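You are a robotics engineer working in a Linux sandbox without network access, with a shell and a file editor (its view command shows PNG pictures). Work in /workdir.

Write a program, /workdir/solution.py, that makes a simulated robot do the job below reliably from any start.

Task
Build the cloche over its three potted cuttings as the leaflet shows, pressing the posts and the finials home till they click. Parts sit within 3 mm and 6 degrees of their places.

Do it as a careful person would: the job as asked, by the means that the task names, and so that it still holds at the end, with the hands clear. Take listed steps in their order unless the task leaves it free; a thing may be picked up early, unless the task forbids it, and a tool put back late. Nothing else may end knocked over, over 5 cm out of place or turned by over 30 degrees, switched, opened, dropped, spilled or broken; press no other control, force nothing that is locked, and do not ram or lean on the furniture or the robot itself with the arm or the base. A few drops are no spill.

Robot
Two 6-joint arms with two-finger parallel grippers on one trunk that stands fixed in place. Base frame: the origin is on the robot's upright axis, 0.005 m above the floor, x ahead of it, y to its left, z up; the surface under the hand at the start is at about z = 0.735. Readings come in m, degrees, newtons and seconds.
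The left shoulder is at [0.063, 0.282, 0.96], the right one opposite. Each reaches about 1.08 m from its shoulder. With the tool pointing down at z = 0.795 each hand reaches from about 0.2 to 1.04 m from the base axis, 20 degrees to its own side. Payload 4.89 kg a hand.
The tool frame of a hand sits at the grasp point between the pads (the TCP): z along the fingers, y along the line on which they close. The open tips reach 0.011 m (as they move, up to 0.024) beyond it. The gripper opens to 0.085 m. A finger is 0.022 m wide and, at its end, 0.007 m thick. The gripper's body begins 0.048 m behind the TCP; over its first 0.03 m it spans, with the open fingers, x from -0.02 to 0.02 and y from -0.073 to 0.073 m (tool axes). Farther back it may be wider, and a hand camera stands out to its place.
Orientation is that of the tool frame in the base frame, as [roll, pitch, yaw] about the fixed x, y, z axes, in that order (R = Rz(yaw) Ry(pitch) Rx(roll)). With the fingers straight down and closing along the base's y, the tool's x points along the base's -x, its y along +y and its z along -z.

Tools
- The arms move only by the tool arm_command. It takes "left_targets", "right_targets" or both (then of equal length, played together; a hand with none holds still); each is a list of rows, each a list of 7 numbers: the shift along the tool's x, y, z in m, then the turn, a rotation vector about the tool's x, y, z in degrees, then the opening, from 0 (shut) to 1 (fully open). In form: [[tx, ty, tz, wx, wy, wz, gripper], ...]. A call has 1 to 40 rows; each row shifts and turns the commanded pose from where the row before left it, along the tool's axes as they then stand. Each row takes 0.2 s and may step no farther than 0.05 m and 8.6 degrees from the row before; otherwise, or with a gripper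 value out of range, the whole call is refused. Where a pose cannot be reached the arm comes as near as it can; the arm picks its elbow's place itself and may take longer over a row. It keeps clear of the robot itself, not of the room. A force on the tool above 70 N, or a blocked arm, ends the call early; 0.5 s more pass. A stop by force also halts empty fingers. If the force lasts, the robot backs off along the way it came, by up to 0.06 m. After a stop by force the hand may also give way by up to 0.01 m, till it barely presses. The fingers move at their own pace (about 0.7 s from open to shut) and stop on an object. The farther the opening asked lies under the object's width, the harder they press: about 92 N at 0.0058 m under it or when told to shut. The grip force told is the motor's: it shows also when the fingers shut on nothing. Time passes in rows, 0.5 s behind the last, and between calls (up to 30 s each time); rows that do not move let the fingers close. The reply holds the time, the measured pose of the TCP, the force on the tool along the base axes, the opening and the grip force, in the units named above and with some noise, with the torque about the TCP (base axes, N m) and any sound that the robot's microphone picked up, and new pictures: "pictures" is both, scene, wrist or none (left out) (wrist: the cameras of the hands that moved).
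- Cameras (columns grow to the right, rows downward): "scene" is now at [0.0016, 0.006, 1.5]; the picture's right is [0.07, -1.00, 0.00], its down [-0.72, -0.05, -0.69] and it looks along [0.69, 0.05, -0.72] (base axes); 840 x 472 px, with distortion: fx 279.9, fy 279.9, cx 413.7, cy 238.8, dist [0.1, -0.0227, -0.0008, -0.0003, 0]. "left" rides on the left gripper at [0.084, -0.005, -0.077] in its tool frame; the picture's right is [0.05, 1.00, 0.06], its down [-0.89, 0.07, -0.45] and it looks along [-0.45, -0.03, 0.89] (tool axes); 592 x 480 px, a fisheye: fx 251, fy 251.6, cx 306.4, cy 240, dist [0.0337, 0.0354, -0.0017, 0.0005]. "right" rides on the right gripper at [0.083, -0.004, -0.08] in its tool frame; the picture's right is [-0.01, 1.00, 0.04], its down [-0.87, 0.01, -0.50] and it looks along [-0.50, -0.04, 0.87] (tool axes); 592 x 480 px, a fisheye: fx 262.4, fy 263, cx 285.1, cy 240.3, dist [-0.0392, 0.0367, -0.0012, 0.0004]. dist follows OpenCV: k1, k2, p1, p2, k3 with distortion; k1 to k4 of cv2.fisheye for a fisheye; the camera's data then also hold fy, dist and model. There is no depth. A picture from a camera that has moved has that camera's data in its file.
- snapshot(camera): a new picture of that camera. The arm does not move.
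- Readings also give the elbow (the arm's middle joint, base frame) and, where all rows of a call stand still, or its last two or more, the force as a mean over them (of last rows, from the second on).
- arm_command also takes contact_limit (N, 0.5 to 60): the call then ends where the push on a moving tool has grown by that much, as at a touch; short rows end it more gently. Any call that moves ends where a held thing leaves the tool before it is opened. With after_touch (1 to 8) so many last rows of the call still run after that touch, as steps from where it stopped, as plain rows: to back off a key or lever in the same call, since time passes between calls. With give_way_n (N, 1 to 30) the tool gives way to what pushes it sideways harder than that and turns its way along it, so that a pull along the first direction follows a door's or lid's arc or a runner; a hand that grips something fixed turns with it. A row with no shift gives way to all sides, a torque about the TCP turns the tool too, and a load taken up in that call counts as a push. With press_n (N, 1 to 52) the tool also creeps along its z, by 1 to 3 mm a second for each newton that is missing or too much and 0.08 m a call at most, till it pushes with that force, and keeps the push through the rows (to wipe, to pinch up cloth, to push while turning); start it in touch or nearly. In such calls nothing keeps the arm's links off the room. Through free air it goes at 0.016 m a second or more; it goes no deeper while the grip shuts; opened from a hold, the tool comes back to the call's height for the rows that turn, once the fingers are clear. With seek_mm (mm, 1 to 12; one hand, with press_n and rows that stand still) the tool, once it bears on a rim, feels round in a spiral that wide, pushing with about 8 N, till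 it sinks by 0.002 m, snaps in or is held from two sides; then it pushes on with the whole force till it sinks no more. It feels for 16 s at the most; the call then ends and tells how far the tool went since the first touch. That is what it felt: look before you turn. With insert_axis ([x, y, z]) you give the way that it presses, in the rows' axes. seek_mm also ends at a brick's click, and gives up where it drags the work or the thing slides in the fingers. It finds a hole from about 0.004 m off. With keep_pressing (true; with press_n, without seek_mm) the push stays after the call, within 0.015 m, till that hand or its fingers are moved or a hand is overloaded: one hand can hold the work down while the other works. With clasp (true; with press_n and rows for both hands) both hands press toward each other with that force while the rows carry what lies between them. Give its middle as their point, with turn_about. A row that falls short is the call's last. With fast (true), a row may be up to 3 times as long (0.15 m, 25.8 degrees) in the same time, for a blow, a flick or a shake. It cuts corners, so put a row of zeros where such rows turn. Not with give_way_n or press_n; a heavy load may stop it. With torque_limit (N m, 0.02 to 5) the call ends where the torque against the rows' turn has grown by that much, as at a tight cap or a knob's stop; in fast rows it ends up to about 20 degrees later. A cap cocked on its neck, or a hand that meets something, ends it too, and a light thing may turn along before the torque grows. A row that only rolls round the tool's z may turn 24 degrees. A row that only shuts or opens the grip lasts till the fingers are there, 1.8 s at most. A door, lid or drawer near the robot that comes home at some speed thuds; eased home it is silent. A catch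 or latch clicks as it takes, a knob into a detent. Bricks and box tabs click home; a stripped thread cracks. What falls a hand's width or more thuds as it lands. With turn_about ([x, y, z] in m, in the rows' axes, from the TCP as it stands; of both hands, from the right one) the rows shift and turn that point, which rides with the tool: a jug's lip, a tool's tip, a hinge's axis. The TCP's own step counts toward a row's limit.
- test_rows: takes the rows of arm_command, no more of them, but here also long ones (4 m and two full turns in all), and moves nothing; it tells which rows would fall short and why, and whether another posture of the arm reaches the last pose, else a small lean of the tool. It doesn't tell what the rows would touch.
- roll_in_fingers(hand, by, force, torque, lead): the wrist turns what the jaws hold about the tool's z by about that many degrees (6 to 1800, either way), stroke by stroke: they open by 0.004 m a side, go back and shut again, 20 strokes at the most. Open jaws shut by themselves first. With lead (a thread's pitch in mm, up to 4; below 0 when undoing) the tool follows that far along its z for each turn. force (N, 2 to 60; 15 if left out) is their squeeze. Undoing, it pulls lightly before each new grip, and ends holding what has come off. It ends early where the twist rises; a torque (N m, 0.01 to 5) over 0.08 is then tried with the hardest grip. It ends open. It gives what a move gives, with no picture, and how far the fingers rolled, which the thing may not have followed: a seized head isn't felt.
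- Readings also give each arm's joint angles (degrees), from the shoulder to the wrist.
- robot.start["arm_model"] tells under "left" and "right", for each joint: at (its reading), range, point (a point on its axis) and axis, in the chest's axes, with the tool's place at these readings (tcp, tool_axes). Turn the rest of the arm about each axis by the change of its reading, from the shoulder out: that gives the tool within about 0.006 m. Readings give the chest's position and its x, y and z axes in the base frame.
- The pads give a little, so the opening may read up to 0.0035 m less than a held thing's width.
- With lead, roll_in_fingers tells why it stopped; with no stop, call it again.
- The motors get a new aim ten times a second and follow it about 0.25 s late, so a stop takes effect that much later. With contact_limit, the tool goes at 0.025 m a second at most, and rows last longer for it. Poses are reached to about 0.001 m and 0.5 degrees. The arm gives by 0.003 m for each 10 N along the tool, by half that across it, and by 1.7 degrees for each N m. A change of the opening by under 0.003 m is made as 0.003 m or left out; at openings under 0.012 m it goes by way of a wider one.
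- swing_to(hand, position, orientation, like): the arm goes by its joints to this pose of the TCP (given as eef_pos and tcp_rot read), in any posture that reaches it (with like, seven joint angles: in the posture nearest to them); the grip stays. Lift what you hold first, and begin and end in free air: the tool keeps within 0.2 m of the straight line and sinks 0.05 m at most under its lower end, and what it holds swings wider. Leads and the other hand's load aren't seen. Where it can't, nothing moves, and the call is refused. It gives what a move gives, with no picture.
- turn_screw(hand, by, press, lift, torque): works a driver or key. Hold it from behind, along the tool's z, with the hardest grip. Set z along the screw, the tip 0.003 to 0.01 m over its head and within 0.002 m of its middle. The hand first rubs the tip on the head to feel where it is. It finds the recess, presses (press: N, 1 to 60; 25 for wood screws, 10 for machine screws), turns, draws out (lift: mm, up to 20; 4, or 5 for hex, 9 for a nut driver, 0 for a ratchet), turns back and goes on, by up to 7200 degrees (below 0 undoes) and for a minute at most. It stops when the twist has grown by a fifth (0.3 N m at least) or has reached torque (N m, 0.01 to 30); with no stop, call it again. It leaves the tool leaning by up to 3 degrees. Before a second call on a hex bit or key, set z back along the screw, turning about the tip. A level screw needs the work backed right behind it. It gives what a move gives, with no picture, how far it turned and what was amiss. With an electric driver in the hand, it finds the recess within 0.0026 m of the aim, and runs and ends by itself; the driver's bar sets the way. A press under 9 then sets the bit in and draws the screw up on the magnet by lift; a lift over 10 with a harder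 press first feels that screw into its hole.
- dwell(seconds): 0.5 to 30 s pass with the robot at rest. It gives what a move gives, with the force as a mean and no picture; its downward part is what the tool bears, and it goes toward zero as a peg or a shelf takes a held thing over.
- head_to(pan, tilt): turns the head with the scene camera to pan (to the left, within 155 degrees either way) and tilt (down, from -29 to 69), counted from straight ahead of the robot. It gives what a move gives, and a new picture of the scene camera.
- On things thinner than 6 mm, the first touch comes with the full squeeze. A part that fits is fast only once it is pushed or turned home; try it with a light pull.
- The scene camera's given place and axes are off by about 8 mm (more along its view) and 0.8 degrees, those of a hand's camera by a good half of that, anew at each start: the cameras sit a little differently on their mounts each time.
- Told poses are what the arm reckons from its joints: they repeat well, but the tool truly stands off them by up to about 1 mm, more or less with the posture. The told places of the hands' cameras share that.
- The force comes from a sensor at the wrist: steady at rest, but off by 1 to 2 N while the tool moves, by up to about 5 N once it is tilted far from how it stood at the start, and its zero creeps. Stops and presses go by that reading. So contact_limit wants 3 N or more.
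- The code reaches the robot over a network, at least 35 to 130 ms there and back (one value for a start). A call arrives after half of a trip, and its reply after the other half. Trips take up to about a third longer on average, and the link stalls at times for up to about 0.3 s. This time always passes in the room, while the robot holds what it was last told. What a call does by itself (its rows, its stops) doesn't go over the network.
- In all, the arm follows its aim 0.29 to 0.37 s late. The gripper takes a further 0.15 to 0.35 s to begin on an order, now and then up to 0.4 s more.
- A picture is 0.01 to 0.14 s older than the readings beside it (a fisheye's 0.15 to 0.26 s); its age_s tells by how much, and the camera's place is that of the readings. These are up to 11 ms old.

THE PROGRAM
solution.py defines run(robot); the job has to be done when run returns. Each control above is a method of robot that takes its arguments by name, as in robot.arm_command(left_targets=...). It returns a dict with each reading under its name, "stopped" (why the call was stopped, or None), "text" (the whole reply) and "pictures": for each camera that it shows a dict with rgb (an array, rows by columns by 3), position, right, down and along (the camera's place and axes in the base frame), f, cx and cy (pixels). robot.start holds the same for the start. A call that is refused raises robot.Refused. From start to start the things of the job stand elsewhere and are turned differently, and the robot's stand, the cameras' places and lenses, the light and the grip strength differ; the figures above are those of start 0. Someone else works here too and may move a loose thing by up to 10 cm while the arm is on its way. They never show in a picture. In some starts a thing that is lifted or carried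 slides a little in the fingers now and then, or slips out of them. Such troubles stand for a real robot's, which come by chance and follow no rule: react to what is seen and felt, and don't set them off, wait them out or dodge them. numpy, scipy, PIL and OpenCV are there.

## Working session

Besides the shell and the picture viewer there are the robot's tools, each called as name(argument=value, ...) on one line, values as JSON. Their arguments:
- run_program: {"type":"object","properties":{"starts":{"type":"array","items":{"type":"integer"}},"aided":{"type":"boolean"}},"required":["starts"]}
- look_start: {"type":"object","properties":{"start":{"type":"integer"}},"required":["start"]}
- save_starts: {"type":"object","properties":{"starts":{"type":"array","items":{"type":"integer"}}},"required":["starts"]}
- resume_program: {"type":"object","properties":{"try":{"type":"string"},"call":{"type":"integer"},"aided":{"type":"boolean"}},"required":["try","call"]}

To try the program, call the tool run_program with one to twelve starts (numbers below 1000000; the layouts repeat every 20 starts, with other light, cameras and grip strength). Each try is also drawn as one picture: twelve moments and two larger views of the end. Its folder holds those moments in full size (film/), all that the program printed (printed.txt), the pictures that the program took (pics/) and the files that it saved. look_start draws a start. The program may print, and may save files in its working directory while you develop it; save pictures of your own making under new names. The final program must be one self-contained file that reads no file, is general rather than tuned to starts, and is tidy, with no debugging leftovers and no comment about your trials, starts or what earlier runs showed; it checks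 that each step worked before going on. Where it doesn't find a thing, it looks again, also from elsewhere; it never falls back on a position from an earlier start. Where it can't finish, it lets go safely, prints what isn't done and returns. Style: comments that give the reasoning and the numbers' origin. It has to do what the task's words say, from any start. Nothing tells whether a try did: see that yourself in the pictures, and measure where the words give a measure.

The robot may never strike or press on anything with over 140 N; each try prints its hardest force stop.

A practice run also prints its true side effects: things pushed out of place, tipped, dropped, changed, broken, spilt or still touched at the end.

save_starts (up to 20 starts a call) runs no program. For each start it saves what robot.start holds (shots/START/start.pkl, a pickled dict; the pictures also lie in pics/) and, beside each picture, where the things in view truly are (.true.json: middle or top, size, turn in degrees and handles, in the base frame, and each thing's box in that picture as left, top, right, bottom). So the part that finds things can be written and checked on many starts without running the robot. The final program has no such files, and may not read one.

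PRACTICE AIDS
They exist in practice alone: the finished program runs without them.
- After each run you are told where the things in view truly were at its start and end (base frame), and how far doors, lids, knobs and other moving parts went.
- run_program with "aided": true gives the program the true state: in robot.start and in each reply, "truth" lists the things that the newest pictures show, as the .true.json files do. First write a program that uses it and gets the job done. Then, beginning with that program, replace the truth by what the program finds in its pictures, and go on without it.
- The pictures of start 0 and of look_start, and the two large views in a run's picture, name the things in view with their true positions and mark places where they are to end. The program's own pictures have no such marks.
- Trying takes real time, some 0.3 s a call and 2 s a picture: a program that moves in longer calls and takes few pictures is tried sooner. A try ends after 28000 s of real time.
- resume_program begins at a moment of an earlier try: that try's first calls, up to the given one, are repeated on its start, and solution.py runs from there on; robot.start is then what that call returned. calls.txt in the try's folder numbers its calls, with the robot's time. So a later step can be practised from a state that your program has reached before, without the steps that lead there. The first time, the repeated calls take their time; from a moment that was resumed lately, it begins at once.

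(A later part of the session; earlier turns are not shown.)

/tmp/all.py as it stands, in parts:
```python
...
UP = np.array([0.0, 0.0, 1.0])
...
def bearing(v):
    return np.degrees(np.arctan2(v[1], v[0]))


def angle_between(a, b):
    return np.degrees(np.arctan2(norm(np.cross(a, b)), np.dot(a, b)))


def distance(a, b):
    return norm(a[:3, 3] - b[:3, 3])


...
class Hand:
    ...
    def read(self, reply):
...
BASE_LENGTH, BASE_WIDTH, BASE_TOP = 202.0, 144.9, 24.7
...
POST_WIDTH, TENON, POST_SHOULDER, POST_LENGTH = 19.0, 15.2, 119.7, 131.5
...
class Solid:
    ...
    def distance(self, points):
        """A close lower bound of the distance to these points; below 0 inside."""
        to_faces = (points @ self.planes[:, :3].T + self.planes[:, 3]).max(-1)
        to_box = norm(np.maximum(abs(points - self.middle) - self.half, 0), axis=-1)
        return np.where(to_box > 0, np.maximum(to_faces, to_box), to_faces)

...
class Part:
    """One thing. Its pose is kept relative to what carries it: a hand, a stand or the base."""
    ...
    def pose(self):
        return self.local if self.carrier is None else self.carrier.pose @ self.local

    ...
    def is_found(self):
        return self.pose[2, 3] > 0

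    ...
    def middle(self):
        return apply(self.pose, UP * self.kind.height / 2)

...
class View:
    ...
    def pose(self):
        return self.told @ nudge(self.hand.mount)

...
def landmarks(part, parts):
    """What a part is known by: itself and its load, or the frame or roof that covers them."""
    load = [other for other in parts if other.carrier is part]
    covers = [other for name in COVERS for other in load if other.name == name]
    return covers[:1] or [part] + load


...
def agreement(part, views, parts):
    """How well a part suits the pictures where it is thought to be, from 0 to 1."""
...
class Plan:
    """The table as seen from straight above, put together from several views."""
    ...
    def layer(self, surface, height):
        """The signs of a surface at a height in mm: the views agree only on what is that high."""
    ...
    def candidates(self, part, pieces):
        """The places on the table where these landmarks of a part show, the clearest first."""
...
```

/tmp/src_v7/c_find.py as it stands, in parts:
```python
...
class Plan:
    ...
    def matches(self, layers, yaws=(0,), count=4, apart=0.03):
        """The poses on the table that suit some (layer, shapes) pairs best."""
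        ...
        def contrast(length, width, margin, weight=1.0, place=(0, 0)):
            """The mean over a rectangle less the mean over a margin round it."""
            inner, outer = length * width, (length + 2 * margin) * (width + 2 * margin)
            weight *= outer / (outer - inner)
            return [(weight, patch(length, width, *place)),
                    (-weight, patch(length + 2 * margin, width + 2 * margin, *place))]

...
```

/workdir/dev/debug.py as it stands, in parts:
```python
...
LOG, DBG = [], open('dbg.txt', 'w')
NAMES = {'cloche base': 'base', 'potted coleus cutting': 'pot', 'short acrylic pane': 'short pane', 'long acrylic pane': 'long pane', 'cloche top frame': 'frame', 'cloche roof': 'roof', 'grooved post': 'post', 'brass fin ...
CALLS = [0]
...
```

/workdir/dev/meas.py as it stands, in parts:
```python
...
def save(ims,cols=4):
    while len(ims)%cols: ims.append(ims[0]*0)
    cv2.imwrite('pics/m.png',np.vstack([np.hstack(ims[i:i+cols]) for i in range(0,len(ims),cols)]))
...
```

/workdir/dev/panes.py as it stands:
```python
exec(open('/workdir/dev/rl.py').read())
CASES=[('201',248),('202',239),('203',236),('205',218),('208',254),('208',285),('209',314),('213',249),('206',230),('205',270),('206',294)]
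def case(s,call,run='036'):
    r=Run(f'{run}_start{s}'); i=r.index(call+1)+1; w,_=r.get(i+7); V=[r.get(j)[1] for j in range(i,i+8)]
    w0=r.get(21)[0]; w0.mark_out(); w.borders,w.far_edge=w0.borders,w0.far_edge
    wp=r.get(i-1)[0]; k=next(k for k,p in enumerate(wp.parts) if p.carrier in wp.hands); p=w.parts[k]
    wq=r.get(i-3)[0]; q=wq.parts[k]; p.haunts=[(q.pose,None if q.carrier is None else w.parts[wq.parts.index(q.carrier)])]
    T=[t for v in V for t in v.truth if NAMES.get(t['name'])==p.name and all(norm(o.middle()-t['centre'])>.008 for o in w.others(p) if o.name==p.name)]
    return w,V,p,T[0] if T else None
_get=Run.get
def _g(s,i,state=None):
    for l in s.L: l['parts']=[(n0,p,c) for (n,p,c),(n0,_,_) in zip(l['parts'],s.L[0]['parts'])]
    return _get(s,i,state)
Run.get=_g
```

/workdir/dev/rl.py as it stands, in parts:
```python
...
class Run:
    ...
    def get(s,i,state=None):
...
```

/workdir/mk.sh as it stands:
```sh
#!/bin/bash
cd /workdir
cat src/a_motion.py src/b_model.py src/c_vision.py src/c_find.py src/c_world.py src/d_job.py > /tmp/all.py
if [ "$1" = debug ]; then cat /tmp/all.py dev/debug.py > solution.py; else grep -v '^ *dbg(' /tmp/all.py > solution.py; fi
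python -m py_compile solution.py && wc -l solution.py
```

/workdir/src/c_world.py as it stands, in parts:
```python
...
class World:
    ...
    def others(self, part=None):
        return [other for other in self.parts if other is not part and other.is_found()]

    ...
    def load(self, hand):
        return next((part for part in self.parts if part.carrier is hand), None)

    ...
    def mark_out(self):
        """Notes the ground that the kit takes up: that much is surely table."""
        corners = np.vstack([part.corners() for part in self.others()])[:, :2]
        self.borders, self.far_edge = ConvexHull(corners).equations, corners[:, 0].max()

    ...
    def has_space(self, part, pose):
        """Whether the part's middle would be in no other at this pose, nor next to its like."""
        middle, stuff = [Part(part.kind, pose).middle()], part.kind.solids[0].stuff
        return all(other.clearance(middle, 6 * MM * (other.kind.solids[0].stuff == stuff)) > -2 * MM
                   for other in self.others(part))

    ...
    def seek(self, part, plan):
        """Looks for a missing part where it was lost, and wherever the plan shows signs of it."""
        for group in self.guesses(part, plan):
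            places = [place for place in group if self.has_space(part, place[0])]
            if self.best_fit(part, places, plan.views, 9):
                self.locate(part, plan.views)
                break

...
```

```bash
cd /workdir && cat dev/sheet.py; python dev/sheet.py 045_start285 197 | head -12; cat src/c_find.py
```

```text
from PIL import Image, ImageDraw
import glob,sys,json
d,out=sys.argv[1],sys.argv[2]
fs=sorted(glob.glob(f'/workdir/runs/{d}/pics/*.png'),key=lambda f:int(f.split('/')[-1].split('_')[0]))[3:]
if len(sys.argv)==3:
    print(len(fs)); print(' | '.join('%d %s %s'%(i,f.split('_')[-1][0],[round(x,2) for x in json.load(open(f[:-3]+'json'))['position']]) for i,f in enumerate(fs) if i>=int(out))); sys.exit()
I=[int(a) for a in sys.argv[3:]]; n=4
W=Image.new('RGB',(n*444,-(-len(I)//n)*360))
for k,i in enumerate(I):
    im=Image.open(fs[i]).convert('RGB').resize((444,360)); ImageDraw.Draw(im).text((4,4),str(i),fill='yellow'); W.paste(im,(k%n*444,k//n*360))
W.save(out)
179



# ---------------------------------------------------------------------------
# Finding the parts on the table, roughly
# ---------------------------------------------------------------------------

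CELL = 2.5 * MM
PLAN_X, PLAN_Y = np.arange(0.25, 1.15, CELL), np.arange(-0.75, 0.75, CELL)


def plan_points(height, every=1):
    x, y = np.meshgrid(PLAN_X[::every], PLAN_Y[::every])
    return np.dstack([x, y, np.full_like(x, height)])


def signs(view, table):
    """For each kind of surface, how much each pixel looks like it, from 0 to 1.

    Colours are taken as logarithms against the table's, which cancels the light's and the
    camera's cast. So measured, red over green is -0.25 for the paint and the panes' edges,
    0.15 for brass and 0.6 for clay and leaves. Blue over green is -0.65 for brass in good
    light and -0.2 in glare.
    """
    logs = np.log(cv2.GaussianBlur(view.rgb, (0, 0), 0.7) + 4)
    middle = plan_points(table, 8)[15:-15, 12:-14].reshape(-1, 3)
    middle = middle[view.shows(middle)]
    if len(middle):
        logs -= np.median(sample(logs, view.project(middle)[None])[0], 0)
    red, light, blue = logs[..., 0] - logs[..., 1], logs[..., 1], logs[..., 2] - logs[..., 1]
    disc = cv2.getStructuringElement(cv2.MORPH_ELLIPSE, (9, 9))
    # Upright edges all run towards the pixel that lies straight below the camera.
    rows, columns = np.indices(light.shape)
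    outward = unit(np.dstack([columns, rows]) - view.project(view.pose[:3, 3] - UP))
    across, down = cv2.Scharr(light, -1, 1, 0) / 32, cv2.Scharr(light, -1, 0, 1) / 32
    upright = (abs(across * outward[..., 1] - down * outward[..., 0])
               - 2 * abs(across * outward[..., 0] + down * outward[..., 1])).astype(np.float32)
    return {
        "table": (ramp(abs(red), 0.15, 0.08) * ramp(abs(blue), 0.2, 0.12)
                  * ramp(light, -0.45, -0.25)),
        "paint": ramp(red, -0.08, -0.2),
        "leaf": ramp(red, 0.25, 0.45) * ramp(blue, -0.7, -0.4),
        "brass": (ramp(blue + np.maximum(red, 0) / 2, -0.07, -0.3)
                  * ramp(abs(red - 0.15), 0.35, 0.23)),
        "acrylic": (ramp(cv2.morphologyEx(red, cv2.MORPH_BLACKHAT, disc), 0.02, 0.1)
                    * ramp(light, -0.4, -0.2)),
        # What is seen through a pane lacks red; so does glare, in which the red is cut off.
        "tint": (ramp(red, -0.02, -0.09) * ramp(light, -0.7, -0.4)
                 * ramp(view.rgb[..., 0], 252, 244)),
        # A post mirrors what is round it: lying, the sky. Standing, it shows by its dark grooves.
        "sky": ramp(blue, 0.04, 0.14) * ramp(red, -0.2, -0.12),
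        "groove": ramp(cv2.dilate(upright, None), 0.02, 0.1) * ramp(abs(red - 0.05), 0.25, 0.15),
    }


def small_spots(layer):
    """A layer without whatever is longer than 50 mm, such as the hedge's yellow leaves."""
    half = round(0.025 / CELL)
    longer = np.zeros_like(layer)
    for angle in np.radians(np.arange(0, 180, 10)):
        end = np.rint(half * np.array([np.cos(angle), np.sin(angle)])).astype(int)
        line = cv2.line(np.zeros((2 * half + 1,) * 2, np.uint8), half - end, half + end, 1)
        longer = np.maximum(longer, cv2.morphologyEx(layer, cv2.MORPH_OPEN, line))
    return np.maximum(layer - cv2.dilate(longer, None, iterations=2), 0)


class Plan:
    """The table as seen from straight above, put together from several views."""

    def __init__(self, views, table, scale):
        self.views, self.table, self.size = views, table, scale * MM
        self.signs = [signs(view, table) for view in views]
        # The fence and the hedge have specks of every colour, but no table round them.
        self.on_table = ndimage.gaussian_filter(self.layer("table", 0), 0.03 / CELL) ** 2

    def layer(self, surface, height):
        """The signs of a surface at a height in mm: the views agree only on what is that high."""
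        points = plan_points(self.table + height * self.size, 4)
        cells = np.dstack(np.meshgrid(np.arange(len(PLAN_X)), np.arange(len(PLAN_Y)))) / 4
        total, weights = 0.0, 0.02
        for view, found in zip(self.views, self.signs):
            away = norm(points - view.pose[:3, 3], axis=2)
            shown = view.shows(points.reshape(-1, 3)).reshape(away.shape)
            weight = sample((shown / (1 + (away / 0.35) ** 6)).astype(np.float32), cells)
            pixels = sample(view.project(points).astype(np.float32), cells)
            total, weights = total + weight * sample(found[surface], pixels), weights + weight
        return total / weights

    def uprights(self):
        """The signs of standing posts: grooves that show at all heights, or all but one."""
        return np.sort([self.layer("groove", z) for z in (40, 60, 80, 100)], 0)[:2].mean(0)

    def stencil(self, shapes, yaw):
        """A filter that adds up the means over some (weight, outline in mm) shapes."""
        half = int(max(abs(np.array(shape)[:, :2]).sum(1).max() for _, shape in shapes)
                   * self.size / CELL) + 1
        stencil = np.zeros((2 * half + 1,) * 2, np.float32)
        for weight, shape in shapes:
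            corners = apply(turn(z=yaw), shape)[:, :2] * self.size / CELL + half
            fine = np.zeros((4 * len(stencil),) * 2, np.float32)
            cv2.fillConvexPoly(fine, cv2.convexHull(np.rint(4 * corners + 1.5).astype(np.int32)), 1)
            stencil += weight * 16 / fine.sum() * cv2.resize(fine, stencil.shape,
                                                             interpolation=cv2.INTER_AREA)
        return stencil

    def matches(self, layers, yaws=(0,), count=4, apart=0.03):
        """The poses on the table that suit some (layer, shapes) pairs best."""
        scores, angles = np.full(layers[0][0].shape, -np.inf), np.zeros(layers[0][0].shape)
        for yaw in yaws:
            score = sum(cv2.filter2D(layer, -1, self.stencil(shapes, yaw))
                        for layer, shapes in layers)
            angles[score > scores], scores = yaw, np.maximum(score, scores)
        points, found, least = plan_points(self.table), [], max(0.02, scores.max() / 8)
        while len(found) < count and scores.max() > least:
            cell = np.unravel_index(scores.argmax(), scores.shape)
            found.append(shift(*points[cell]) @ turn(z=angles[cell]))
            scores[norm(points - points[cell], axis=2) < apart] = -np.inf
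        return found

    def stray_acrylic(self, parts):
        """For each view, the signs of a pane's face and of its rim, but none on these parts."""
        for view, found in zip(self.views, self.signs):
            face = found["tint"] - (1 - found["tint"]) * found["table"]
            picture = np.dstack([face, found["acrylic"]])
            for corners in [apply(part.pose, solid.corners) for part in parts
                            for solid in part.kind.solids if solid.stuff != "wood"]:
                pixels = view.project((corners[:, None] + corners).reshape(-1, 3) / 2)
                hull = cv2.convexHull(np.rint(pixels).astype(np.int32))
                cv2.polylines(cv2.fillConvexPoly(picture, hull, 0), [hull], True, 0, 3)
            yield view, cv2.GaussianBlur(picture, (0, 0), 2)

    def pane_score(self, half, parts):
        """A function that rates poses of a pane: tint behind it, none round it, and a green rim."""
        pictures = list(self.stray_acrylic(parts))
        steps = (-1.12, -1, -0.88, -0.3, 0.3, 0.88, 1, 1.12)
        grid = np.array([(a, 0, b) for a in steps for b in steps if min(abs(a), abs(b)) < 1])
        zones = [np.sign(abs(grid).max(1) - 1) == side for side in (-1, 0, 1)]
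        inside, edge, outside = (zone / zone.sum() for zone in zones)
        weights = np.column_stack([inside - outside, 3 * edge])     # the blur thins a rim to 1/3

        def score(middles, attitudes):
            axes = attitudes.as_matrix()
            points = middles[:, None] + grid * half @ axes.transpose(0, 2, 1)
            lowest = middles[:, 2] - abs(axes[:, 2]) @ half
            total = np.where(lowest > self.table - 4 * MM, 0, -np.inf)
            for view, picture in pictures:      # a view counts by how large the pane looks in it
                gaze = middles - view.pose[:3, 3]
                face, rim = (sample(picture, view.project(points)) * weights).sum(1).T
                facing = abs((unit(gaze) * axes[:, :, 1]).sum(1))
                total += (facing * face + rim) / (0.1 + (gaze ** 2).sum(1))
            return total

        return score

    def fallen_panes(self, pane, parts):
        """The poses, at any slope, at which a pane best explains what these parts do not."""
        random, half = np.random.default_rng(), pane.kind.solids[0].half
        score, ground = self.pane_score(half, parts), np.vstack([p.corners() for p in parts])
        middles, best = random.uniform(ground.min(0), ground.max(0), (500, 3)), np.arange(500)
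        for _ in range(2):      # random poses all over the kit's ground, then where they do well
            middles = random.normal(middles[np.repeat(best[:500], 60)], 0.03)
            attitudes = Rotation.from_quat(random.normal(size=(len(middles), 4)))
            rises = abs(attitudes.as_matrix()[:, 2])
            middles[:, 2] = self.table + rises @ half + random.uniform(0, 0.025, len(middles))
            best = np.argsort(-score(middles, attitudes))
        # The best of each region and slope climb on by ever smaller random steps.
        sorts = np.column_stack([middles[:, :2] // 0.1, rises // 0.45])
        best = best[np.sort(np.unique(sorts[best], axis=0, return_index=True)[1])[:120]]
        for spread in np.geomspace(0.02, 0.001, 30):
            tries = np.repeat(best, 40)
            moves = random.normal(0, spread, (2, len(tries), 3))
            moves[:, ::40] = 0
            middles = middles[tries] + moves[0]
            attitudes = Rotation.from_rotvec(moves[1] / half[2]) * attitudes[tries]
            scores = score(middles, attitudes)
            best = scores.reshape(-1, 40).argmax(1) + np.arange(0, len(tries), 40)
        distinct = []
        for i in best[np.argsort(-scores[best])]:
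            if np.all(norm(middles[distinct] - middles[i], axis=1) > 0.01):
                distinct.append(i)
        return [make_pose(middles[i], attitudes[i].as_matrix()) @ shift(z=-half[2])
                for i in distinct[:8]]

    def candidates(self, part, pieces):
        """The places on the table where these landmarks of a part show, the clearest first."""
        def patch(length, width, x=0.0, y=0.0):
            return block(length, width, 0, 0, x, y)

        def contrast(length, width, margin, weight=1.0, place=(0, 0)):
            """The mean over a rectangle less the mean over a margin round it."""
            inner, outer = length * width, (length + 2 * margin) * (width + 2 * margin)
            weight *= outer / (outer - inner)
            return [(weight, patch(length, width, *place)),
                    (-weight, patch(length + 2 * margin, width + 2 * margin, *place))]

        name, yaws = pieces[0].name, range(0, 180, 4)
        foot = (pieces[0].pose[2, 3] - part.pose[2, 3]) / self.size
        slots = [(piece.name, piece.local[:2, 3] / self.size) for piece in pieces[1:]]
        if name == "base":
            shapes = contrast(BASE_LENGTH, BASE_WIDTH, 20)
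            return self.matches([(self.layer("paint", BASE_TOP), shapes)], yaws, apart=0.1)
        if name == "frame":
            shapes = contrast(151, 94, 21, -0.8) + contrast(192, 135, 20, 0.4)
            return self.matches([(self.layer("paint", foot + FRAME_HEIGHT), shapes)],
                                yaws, apart=0.1)
        if name == "roof":
            return self.matches([(self.layer("paint", foot + RIDGE_TOP), contrast(178, 17, 25)),
                                 (self.layer("paint", foot + 12), contrast(178, 122, 25, 0.5))],
                                yaws, count=10, apart=0.05)
        if name == "pot":
            layers = [(self.layer("leaf", z), contrast(32, 32, 8, 0.5)) for z in (40, 60)]
            return self.matches(layers, count=8, apart=0.035)
        if name == "finial":
            layer = small_spots(self.layer("brass", 9)) * self.on_table
            return self.matches([(layer, contrast(22, 12, 10))], range(0, 180, 15), 6, apart=0.02)
        if name == "post":
            lying = self.matches([(self.layer("sky", POST_WIDTH), contrast(110, POST_WIDTH, 12))],
                                 yaws, count=3, apart=0.06)
            return ([place @ part.kind.lying for place in lying]
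                    + self.matches([(self.uprights(), contrast(16, 16, 16))], count=6))
        if name == "post stand" and slots:
            shapes = [s for _, place in slots for s in contrast(16, 16, 16, 1 / len(slots), place)]
            return self.matches([(self.uprights(), shapes)], range(0, 360, 4), count=3)
        if name == "pane stand" and slots:
            layer = self.layer("acrylic", PANE_FLOOR + PANE_HEIGHT)
            shapes = [s for pane, place in slots
                      for s in contrast(PANE_LENGTHS[pane], 4, 12, 1 / len(slots), place)]
            return self.matches([(layer, shapes)], range(0, 360, 3), count=3)
        return []
```

```bash
cd /workdir && python - <<'E'
import pickle
L=pickle.load(open('runs/045_start285/log.pkl','rb'))
for i,l in enumerate(L):
    if 197<l['call']<=218: print(i,l['call'],l['side'],l['tool'][:3,3].round(2))
E
python dev/sheet.py 045_start285 /tmp/s285.png 53 54 55 56 57 58 59 60; cat dev/t_astray.py | head -50; cat dev/rl.py
```

```text
52 203 left [0.58 0.36 1.04]
53 205 left [0.84 0.34 1.04]
54 207 left [0.79 0.07 1.04]
55 209 left [0.58 0.06 1.04]
56 212 right [ 0.58 -0.36  1.04]
57 214 right [ 0.84 -0.34  1.04]
58 216 right [ 0.79 -0.07  1.04]
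59 218 right [ 0.58 -0.06  1.04]
exec(open('/workdir/dev/panes.py').read())
import re
C=[]
for f in sorted(glob.glob('/workdir/runs/02[45]_*/dbg.txt')+glob.glob('/workdir/runs/037_*/dbg.txt')):
    for l in open(f):
        m=re.match(r' *(\d+) DROP (\w+)',l)
        if m: C.append((f.split('/')[3][:3],f.split('/')[3][9:],int(m[1])))
for run,s,c in C[int(sys.argv[1])::2]:
    try: w,V,p,t=case(s,c,run)
    except Exception as e: print(run,s,c,'skip',repr(e)[:40]); continue
    if p.is_found() or t is None or any(v.tag!='view_from' for v in V): print(run,s,c,'skip'); continue
    t0=time.time(); w.seek(p,Plan(V,w.table,w.scale)); near=sorted(V,key=lambda v:distance(v.tool,p.pose))[:4]
    print(run,s,c,p.name,*(('%.2f'%agreement(p,near,w.others()),(p.middle()-t['centre'])*1e3,round(angle_between(p.pose[:3,2],UP))) if p.is_found() else ['NOT FOUND',t['centre']]),t['tilt'],'%.0fs'%(time.time()-t0),flush=True)
import pickle, glob, time, types, sys
from PIL import Image
exec(open('/tmp/all.py').read()); dbg=lambda *a:None
np.set_printoptions(precision=2, suppress=True, linewidth=200)
_s=open('/workdir/dev/vis.py').read(); exec(_s[_s.index('NAMES ='):_s.index('RUNS=')]+_s[_s.index('def overlay'):_s.index('def loadcal')])
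class Run:
    def __init__(s,d):
        s.d=d if '/' in d else '/workdir/runs/'+d; s.L=pickle.load(open(s.d+'/log.pkl','rb')); s.P=sorted(glob.glob(s.d+'/pics/*.png'),key=lambda f:int(f.split('/')[-1].split('_')[0]))[3:]; s.kits={}
    def index(s,call): return next(i for i,l in enumerate(s.L) if l['call']>=call)
    def get(s,i,state=None):
        l=s.L[i]; m=s.L[i if state is None else state]
        H=[type('H',(),dict(side=k,mount=x,pose=l['tool'],width=l['width']))() for k,x in zip(('left','right'),m['mounts'])]
        w=World.__new__(World); w.hands=H; w.table=m['table']; w.scale=m['scale']
        if w.scale not in s.kits: s.kits[w.scale]=make_kit(w.scale)
        w.kit=s.kits[w.scale]; w.parts=[Part(w.kit[n],p) for n,p,c in m['parts']]; w.base=w.parts[0]; w.pane_stand=w.parts[2]
        for p,(_,_,c) in zip(w.parts,m['parts']): p.carrier=None if c is None else H[c=='right'] if isinstance(c,str) else w.parts[c]
        v=View(dict(l['pic'],rgb=np.array(Image.open(s.P[i]).convert('RGB'))),H[l['side']=='right']); v.truth=l['truth']; v.tag=l['tag']; v.call=l['call']
        return w,v
def nearest(w,v,name=None): return min((p for p in w.parts if p.kind.seats and name in(None,p.name)),key=lambda p:norm((p.middle()-v.tool[:3,3])[:2]))
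def builder(r,call):
    st=pickle.load(open('/workdir/shots/0/start.pkl','rb')); b=Builder(types.SimpleNamespace(start=st))
    w0=r.get(21)[0]; w0.mark_out(); w=r.get(r.index(call))[0]; w.borders,w.far_edge=w0.borders,w0.far_edge; w.hands=b.hands; b.world=w
    return b,w
```

View /tmp/s285.png

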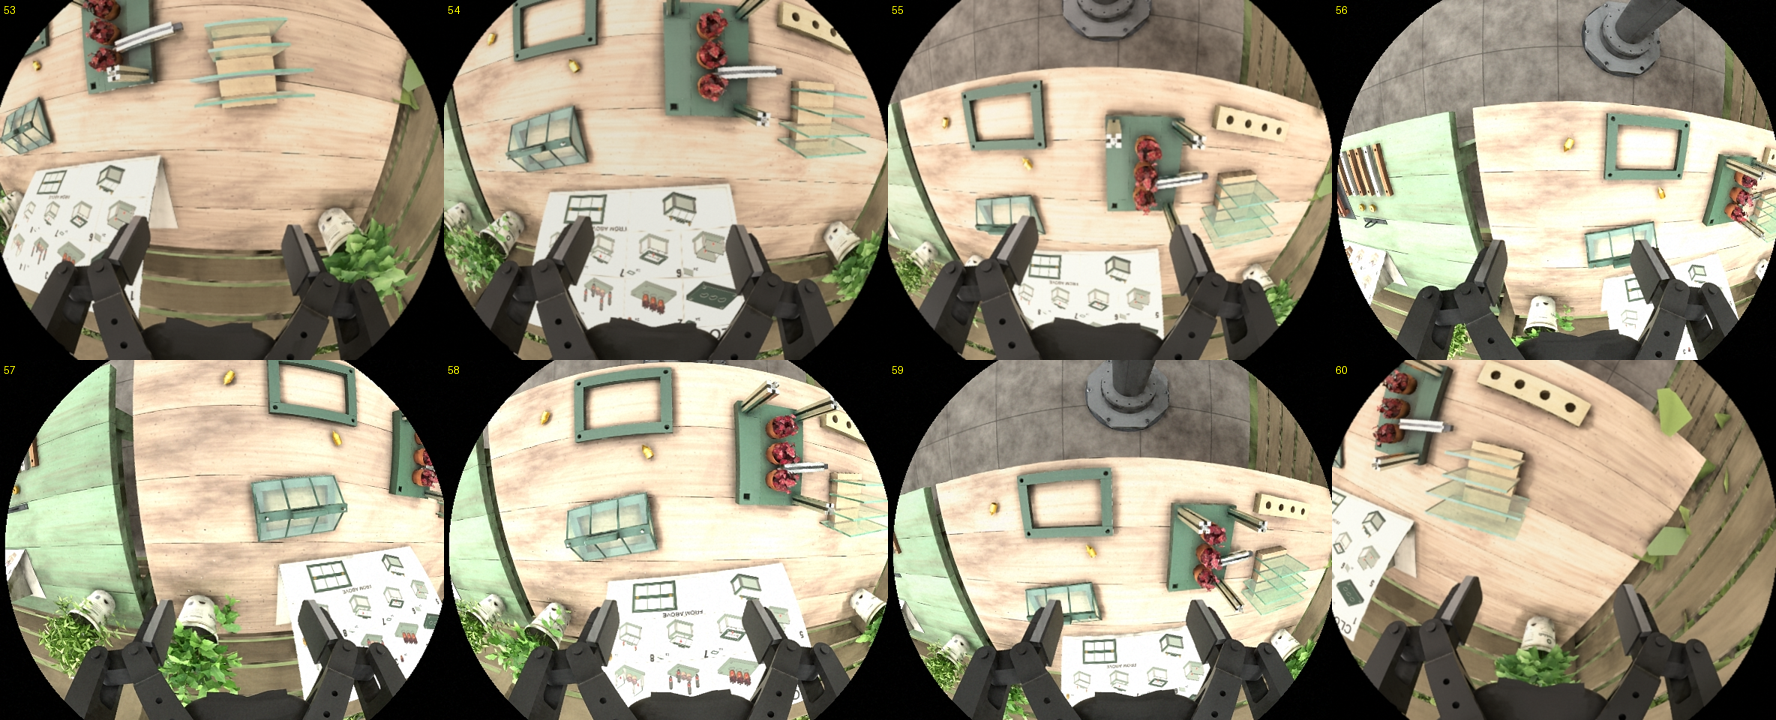

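```bash
cd /workdir && cat dev/panes.py | head -30
```

```text
exec(open('/workdir/dev/rl.py').read())
CASES=[('201',248),('202',239),('203',236),('205',218),('208',254),('208',285),('209',314),('213',249),('206',230),('205',270),('206',294)]
def case(s,call,run='036'):
    r=Run(f'{run}_start{s}'); i=r.index(call+1)+1; w,_=r.get(i+7); V=[r.get(j)[1] for j in range(i,i+8)]
    w0=r.get(21)[0]; w0.mark_out(); w.borders,w.far_edge=w0.borders,w0.far_edge
    wp=r.get(i-1)[0]; k=next(k for k,p in enumerate(wp.parts) if p.carrier in wp.hands); p=w.parts[k]
    wq=r.get(i-3)[0]; q=wq.parts[k]; p.haunts=[(q.pose,None if q.carrier is None else w.parts[wq.parts.index(q.carrier)])]
    T=[t for v in V for t in v.truth if NAMES.get(t['name'])==p.name and all(norm(o.middle()-t['centre'])>.008 for o in w.others(p) if o.name==p.name)]
    return w,V,p,T[0] if T else None
_get=Run.get
def _g(s,i,state=None):
    for l in s.L: l['parts']=[(n0,p,c) for (n,p,c),(n0,_,_) in zip(l['parts'],s.L[0]['parts'])]
    return _get(s,i,state)
Run.get=_g
```

```bash
cd /workdir && export OMP_NUM_THREADS=1 && cat > dev/t_285.py <<'E'
exec(open('/workdir/dev/panes.py').read())
w,V,p,t=case('285',197,'045')
print(t['centre'],t['yaw'],t['tilt'],t['foot_top_z'],w.table)
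plan=Plan(V,w.table,w.scale)
for c in plan.candidates(p,landmarks(p,w.parts)): print(Part(p.kind,c).middle(),bearing(c[:3,2]),c[2,2],w.has_space(p,c))
L=[plan.layer('sky',z) for z in (19,44)]
Image.fromarray((np.clip(np.hstack(L),0,1)*255).astype(np.uint8)).save('/tmp/l.png')
w.seek(p,plan); print(p.is_found(),p.middle())
E
python dev/t_285.py
```

```text
Traceback (most recent call last):
  File "/workdir/dev/t_285.py", line 2, in <module>
    w,V,p,t=case('285',197,'045')
            ~~~~^^^^^^^^^^^^^^^^^
  File "<string>", line 6, in case
StopIteration
```

View /tmp/l.png

```text
The path /tmp/l.png does not exist. Please provide a valid path.
```

```bash
cd /workdir && export OMP_NUM_THREADS=1 && sed -i "s/case('285',197/case('285',194/" dev/t_285.py && python dev/t_285.py
```

```text
[0.665, 0.2, 0.773] -84.0 90 [0.764, 0.783] 0.7376638196346762
[0.92 0.15 0.75] 92.0 6.123233995736766e-17 True
[ 0.95 -0.18  0.75] 108.0 6.123233995736765e-17 True
[0.92 0.08 0.75] 96.00000000000001 6.123233995736766e-17 True
[0.56 0.19 0.81] 0.0 1.0 False
[0.5  0.31 0.81] 0.0 1.0 True
[0.5  0.41 0.81] 0.0 1.0 True
[0.56 0.06 0.81] 0.0 1.0 False
[0.73 0.2  0.81] 0.0 1.0 False
[ 0.32 -0.02  0.81] 0.0 1.0 True
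False [ 0.    0.   -9.93]
```

View /tmp/l.png

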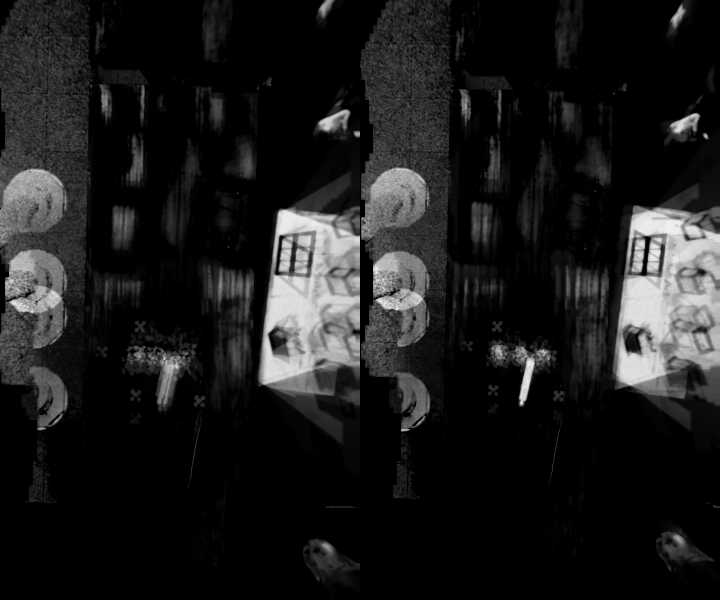

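```bash
cd /workdir && export OMP_NUM_THREADS=1 && cat dev/sub.py && python - <<'E'
import re
def sub(f,a,b):
    s=open(f).read(); assert s.count(a)==1,(f,a,s.count(a)); open(f,'w').write(s.replace(a,b))
sub('src/c_find.py','''        if name == "post":
            lying = self.matches([(self.layer("sky", POST_WIDTH), contrast(110, POST_WIDTH, 12))],
                                 yaws, count=3, apart=0.06)
''','''        if name == "post":      # lying on the table, or about as high as on the base, or standing
            layer = np.maximum(*(self.layer("sky", z + POST_WIDTH) for z in (0, BASE_TOP)))
            lying = self.matches([(layer, contrast(110, POST_WIDTH, 12))], yaws, 5, apart=0.06)
''')
E
./mk.sh debug; python dev/t_285.py
```

```text
def sub(p,*pairs):
    s=open(p).read()
    for a,b in pairs:
        assert s.count(a)==1,(p,a,s.count(a)); s=s.replace(a,b)
    open(p,'w').write(s)
def between(p,a,b):
    s=open(p).read(); return s[s.index(a):s.index(b)]
2103 solution.py
[0.665, 0.2, 0.773] -84.0 90 [0.764, 0.783] 0.7376638196346762
[0.67 0.2  0.75] 104.0 6.123233995736765e-17 True
[ 1.07 -0.45  0.75] 156.0 6.123233995736766e-17 True
[ 1.05 -0.72  0.75] 119.99999999999999 6.123233995736766e-17 True
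[0.91 0.15 0.75] 96.00000000000001 6.123233995736766e-17 True
[ 0.94 -0.18  0.75] 100.0 6.123233995736766e-17 True
[0.56 0.19 0.81] 0.0 1.0 False
[0.5  0.31 0.81] 0.0 1.0 True
[0.5  0.41 0.81] 0.0 1.0 True
[0.56 0.06 0.81] 0.0 1.0 False
[0.73 0.2  0.81] 0.0 1.0 False
[ 0.32 -0.02  0.81] 0.0 1.0 True
True [0.67 0.2  0.77]
```

```bash
cd /workdir && export OMP_NUM_THREADS=1 && sed "s/DROP (\\\\w+)/DROP (post)/" dev/t_astray.py > dev/t_astray_post.py && grep DROP dev/t_astray_post.py && (python dev/t_astray_post.py 0 > /tmp/a0.txt 2>&1 & python dev/t_astray_post.py 1 > /tmp/a1.txt 2>&1; wait; cat /tmp/a0.txt /tmp/a1.txt)
```

```text
        m=re.match(r' *(\d+) DROP (post)',l)
```

```bash
cd /workdir && ls runs | sed 's/_.*//' | sort | uniq -c | tr '\n' ' '; grep -l "DROP post" runs/*/dbg.txt | wc -l; grep -h "DROP" runs/*/dbg.txt | awk '{print $3}' | sort | uniq -c; grep "DROP post" runs/*/dbg.txt | cut -c1-80
```

```text
      1 002       1 003       1 005       1 006       1 007       1 008       1 009       1 010       1 011       4 012       8 013       4 014       8 015       1 016       6 017       1 018       8 019       1 020       8 021      10 022       6 023       4 024       6 025       5 026       5 027       6 028       1 029      10 030      10 031       2 032       1 033       1 034      10 035      10 036       8 037       5 038       8 039       6 040       6 041       8 042      10 043      10 044      10 045 10
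     33 
      1 0.01
      1 0.3
      1 0.31
      2 0.42
      1 0.59
      1 0.63
      1 0.66
      1 0.72
      2 0.81
      1 0.85
      1 0.9
      1 0.98
      1 1.04
      7 frame
     27 long
     16 post
     27 pot
      6 roof
     34 short
runs/023_start14/dbg.txt:  61 DROP post 0.09
runs/023_start14/dbg.txt:  70 DROP post 0.1
runs/023_start22/dbg.txt:  61 DROP post 0.05
runs/023_start22/dbg.txt:  70 DROP post 0.02
runs/023_start25/dbg.txt:  61 DROP post 0.08
runs/023_start25/dbg.txt:  70 DROP post 0.1
runs/023_start27/dbg.txt:  62 DROP post 0.03
runs/023_start27/dbg.txt:  72 DROP post 0.09
runs/023_start32/dbg.txt:  99 DROP post 0.12
runs/023_start32/dbg.txt: 108 DROP post 0.09
runs/023_start51/dbg.txt:  61 DROP post 0.06
runs/023_start51/dbg.txt:  70 DROP post 0.05
runs/041_start240/dbg.txt: 217 DROP post row 3 [614.  285.1 978.7] from [583.8 3
runs/041_start242/dbg.txt: 200 DROP post row 4 [578.7 126.3 984.3] from [512.8 2
runs/041_start247/dbg.txt: 205 DROP post row 5 [572.9 -78.2 986.1] from [541.5  
runs/041_start254/dbg.txt: 193 DROP post row 3 [659.3 190.9 978.3] from [618.7 2
```

```bash
cd /workdir && export OMP_NUM_THREADS=1 && grep -B1 "left the tool" runs/0[234]*/dbg.txt | grep "grip post" | cut -c1-70; grep -l "DROP" runs/*/dbg.txt | sed 's/_.*//' | uniq -c; cat > dev/t_posts.py <<'E'
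# every overview in which a post was missing: is the lying post among the candidates, and is it found?
exec(open('/workdir/dev/panes.py').read())
for d in sorted(glob.glob('/workdir/runs/0*_start*'))[int(sys.argv[1])::2]:
    try: r=Run(d)
    except Exception: continue
    L=r.L; seen=set()
    if len(r.P)<len(L): continue
    for i in range(25,len(L)-8):
        if not all(l.get('tag')=='view_from' for l in L[i:i+8]) or L[i-1].get('tag')=='view_from' or not L[i].get('truth'): continue
        T=[t for l in L[i:i+8] for t in l['truth'] if t['name']=='grooved post' and t['tilt']>45]
        if not T: continue
        try:
            w,_=r.get(i+7); V=[r.get(j)[1] for j in range(i,i+8)]
            w0=r.get(21)[0]; w0.mark_out(); w.borders,w.far_edge=w0.borders,w0.far_edge
            p=next(p for p in w.parts if p.name=='post' and not p.is_found())
        except Exception as e: print(d,i,'skip',repr(e)[:30]); continue
        p.haunts=[(w.parts[1].pose,None)]; t=T[0]
        w.seek(p,Plan(V,w.table,w.scale)); near=sorted(V,key=lambda v:distance(v.tool,p.pose))[:4]
        print(d[14:],i,*(('%.2f'%agreement(p,near,w.others()),(p.middle()-t['centre'])*1e3,round(angle_between(p.pose[:3,2],UP))) if p.is_found() else ['NOT FOUND',t['centre']]),t['tilt'],round((t['centre'][2]-w.table)*1e3),flush=True)
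E
(timeout 550 python dev/t_posts.py 0 > /tmp/a0.txt 2>&1 & timeout 550 python dev/t_posts.py 1 > /tmp/a1.txt 2>&1; wait; cat /tmp/a0.txt /tmp/a1.txt)
```

```text
runs/021_start23/dbg.txt- 132 grip post left 19.6 23.3 [ 0.  -0.2 -0. 
runs/045_start285/dbg.txt- 195 grip post left 19.4 35.8 [ 0.  -0.6 -0.
      6 runs/023
      4 runs/024
      6 runs/025
      5 runs/027
      6 runs/028
     10 runs/036
      7 runs/037
      5 runs/038
      8 runs/039
      6 runs/040
      6 runs/041
      8 runs/042
024_start22 40 0.68 [ 32.01 226.68  56.16] 0 90 10
024_start32 26 0.59 [ 0.76 -0.73  1.95] 89 90 10
024_start32 41 0.71 [-0.    0.06 -1.08] 90 90 10
025_start22 62 0.74 [-0.03 -1.29  0.3 ] 90 90 10
025_start27 34 0.66 [ 0.64  0.32 -1.17] 90 90 11
025_start27 48 0.73 [-184.14  -19.74   -1.72] 90 90 11
025_start27 62 NOT FOUND [0.643, 0.134, 0.745] 90 11
025_start27 71 0.49 [-59.26 -14.97  -1.33] 89 90 11
025_start40 34 0.74 [ 0.12  0.4  -0.58] 90 90 10
025_start40 48 0.70 [-104.68 -220.8    -0.87] 91 90 10
027_start27 34 0.62 [-0.35 -0.31  0.31] 90 90 11
027_start27 50 0.67 [ 0.27 -0.31 -1.38] 90 90 11
045_start285 52 0.68 [ 0.69 -1.4   0.14] 90 90 35
024_start25 26 0.71 [-0.98 -0.86 -2.04] 90 90 11
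024_start25 40 0.75 [-1.69 -0.5  -2.81] 89 90 11
024_start40 26 0.68 [ 0.25  0.11 -0.35] 90 90 10
024_start40 40 0.71 [ 0.51  0.3  -0.82] 90 90 10
025_start25 48 0.69 [-0.32 -0.82 -0.89] 90 90 11
025_start25 63 0.65 [-1.47 -0.97 -0.71] 91 90 11
025_start25 79 0.73 [-1.26 -0.74 -1.76] 90 90 11
025_start32 34 0.67 [ 0.33 -0.46 -1.06] 90 90 10
025_start32 48 0.69 [ 0.1  -1.79 -0.47] 90 90 10
025_start51 48 0.68 [231.46 352.68 815.77] 0 90 -730
027_start22 34 0.69 [-0.04 -0.76 -0.87] 74 74 25
027_start32 34 0.62 [ 0.97 -0.86 -1.02] 90 90 10
027_start51 34 0.67 [-0.15  1.03 -0.34] 89 90 10
027_start51 55 0.71 [-0.85  0.1  -0.74] 91 90 10
041_start247 62 0.73 [ 0.32 -0.1  -1.1 ] 111 110 30
```

```bash
cd /workdir && export OMP_NUM_THREADS=1 && cat /tmp/src_v7/{a_motion,b_model,c_vision,c_find,c_world,d_job}.py > /tmp/all.py && (timeout 550 python dev/t_posts.py 0 > /tmp/b0.txt 2>&1 & timeout 550 python dev/t_posts.py 1 > /tmp/b1.txt 2>&1; wait; cat /tmp/b0.txt /tmp/b1.txt); ./mk.sh debug
```

```text
024_start22 40 0.68 [ 32.01 226.68  56.16] 0 90 10
024_start32 26 0.59 [ 0.77 -0.73  1.93] 89 90 10
024_start32 41 0.71 [-0.    0.06 -1.08] 90 90 10
025_start22 62 0.74 [-0.04 -1.28  0.3 ] 90 90 10
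025_start27 34 0.66 [ 0.63  0.32 -1.18] 90 90 11
025_start27 48 0.73 [-184.14  -19.74   -1.72] 90 90 11
025_start27 62 NOT FOUND [0.643, 0.134, 0.745] 90 11
025_start27 71 NOT FOUND [0.643, 0.088, 0.745] 90 11
025_start40 34 0.74 [ 0.12  0.4  -0.58] 90 90 10
025_start40 48 0.70 [-104.68 -220.8    -0.87] 91 90 10
027_start27 34 0.62 [-0.35 -0.31  0.31] 90 90 11
027_start27 50 0.67 [ 0.27 -0.31 -1.38] 90 90 11
045_start285 52 NOT FOUND [0.665, 0.2, 0.773] 90 35
024_start25 26 0.71 [-0.98 -0.86 -2.04] 90 90 11
024_start25 40 0.75 [-1.69 -0.5  -2.81] 89 90 11
024_start40 26 0.68 [ 0.24 -0.01 -0.29] 90 90 10
024_start40 40 0.71 [ 0.53  0.34 -0.82] 90 90 10
025_start25 48 0.69 [-0.32 -0.81 -0.89] 90 90 11
025_start25 63 0.65 [-1.47 -0.97 -0.71] 91 90 11
025_start25 79 0.73 [-1.26 -0.75 -1.77] 90 90 11
025_start32 34 0.67 [ 0.32 -0.46 -1.07] 90 90 10
025_start32 48 0.69 [ 0.1  -1.79 -0.47] 90 90 10
025_start51 48 0.68 [231.46 352.68 815.77] 0 90 -730
027_start22 34 0.69 [-0.03 -0.76 -0.85] 74 74 25
027_start32 34 0.62 [ 1.02 -0.95 -1.06] 90 90 10
027_start51 34 0.67 [-0.15  1.03 -0.34] 89 90 10
027_start51 55 0.71 [-0.85  0.1  -0.74] 91 90 10
041_start247 62 0.73 [ 0.33 -0.1  -1.08] 111 110 30
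2103 solution.py
```

```bash
cd /workdir && python dev/sheet.py 025_start27 /tmp/s.png 62 64 65 69 71 73 74 78; grep -n "SETBACK\|DROP\|FALLEN" runs/025_start27/dbg.txt | cut -c1-160 | head -30
```

```text
44: 112 DROP
45: 130 FALLEN grooved post [0.643, 0.134, 0.745] h 11 tilt 90 yaw -99.0
83: 170 DROP
84: 187 FALLEN grooved post [0.643, 0.134, 0.745] h 11 tilt 90 yaw -99.0
85: 187 FALLEN grooved post [0.459, 0.114, 0.745] h 11 tilt 90 yaw -160.0
124: 228 DROP
125: 246 FALLEN grooved post [0.643, 0.134, 0.745] h 11 tilt 90 yaw -99.0
126: 246 FALLEN grooved post [0.352, 0.038, 0.005] h -729 tilt 90 yaw 26.0
149: 253 SETBACK the post is not where it was
185: 297 SETBACK no hand can get at the post
```

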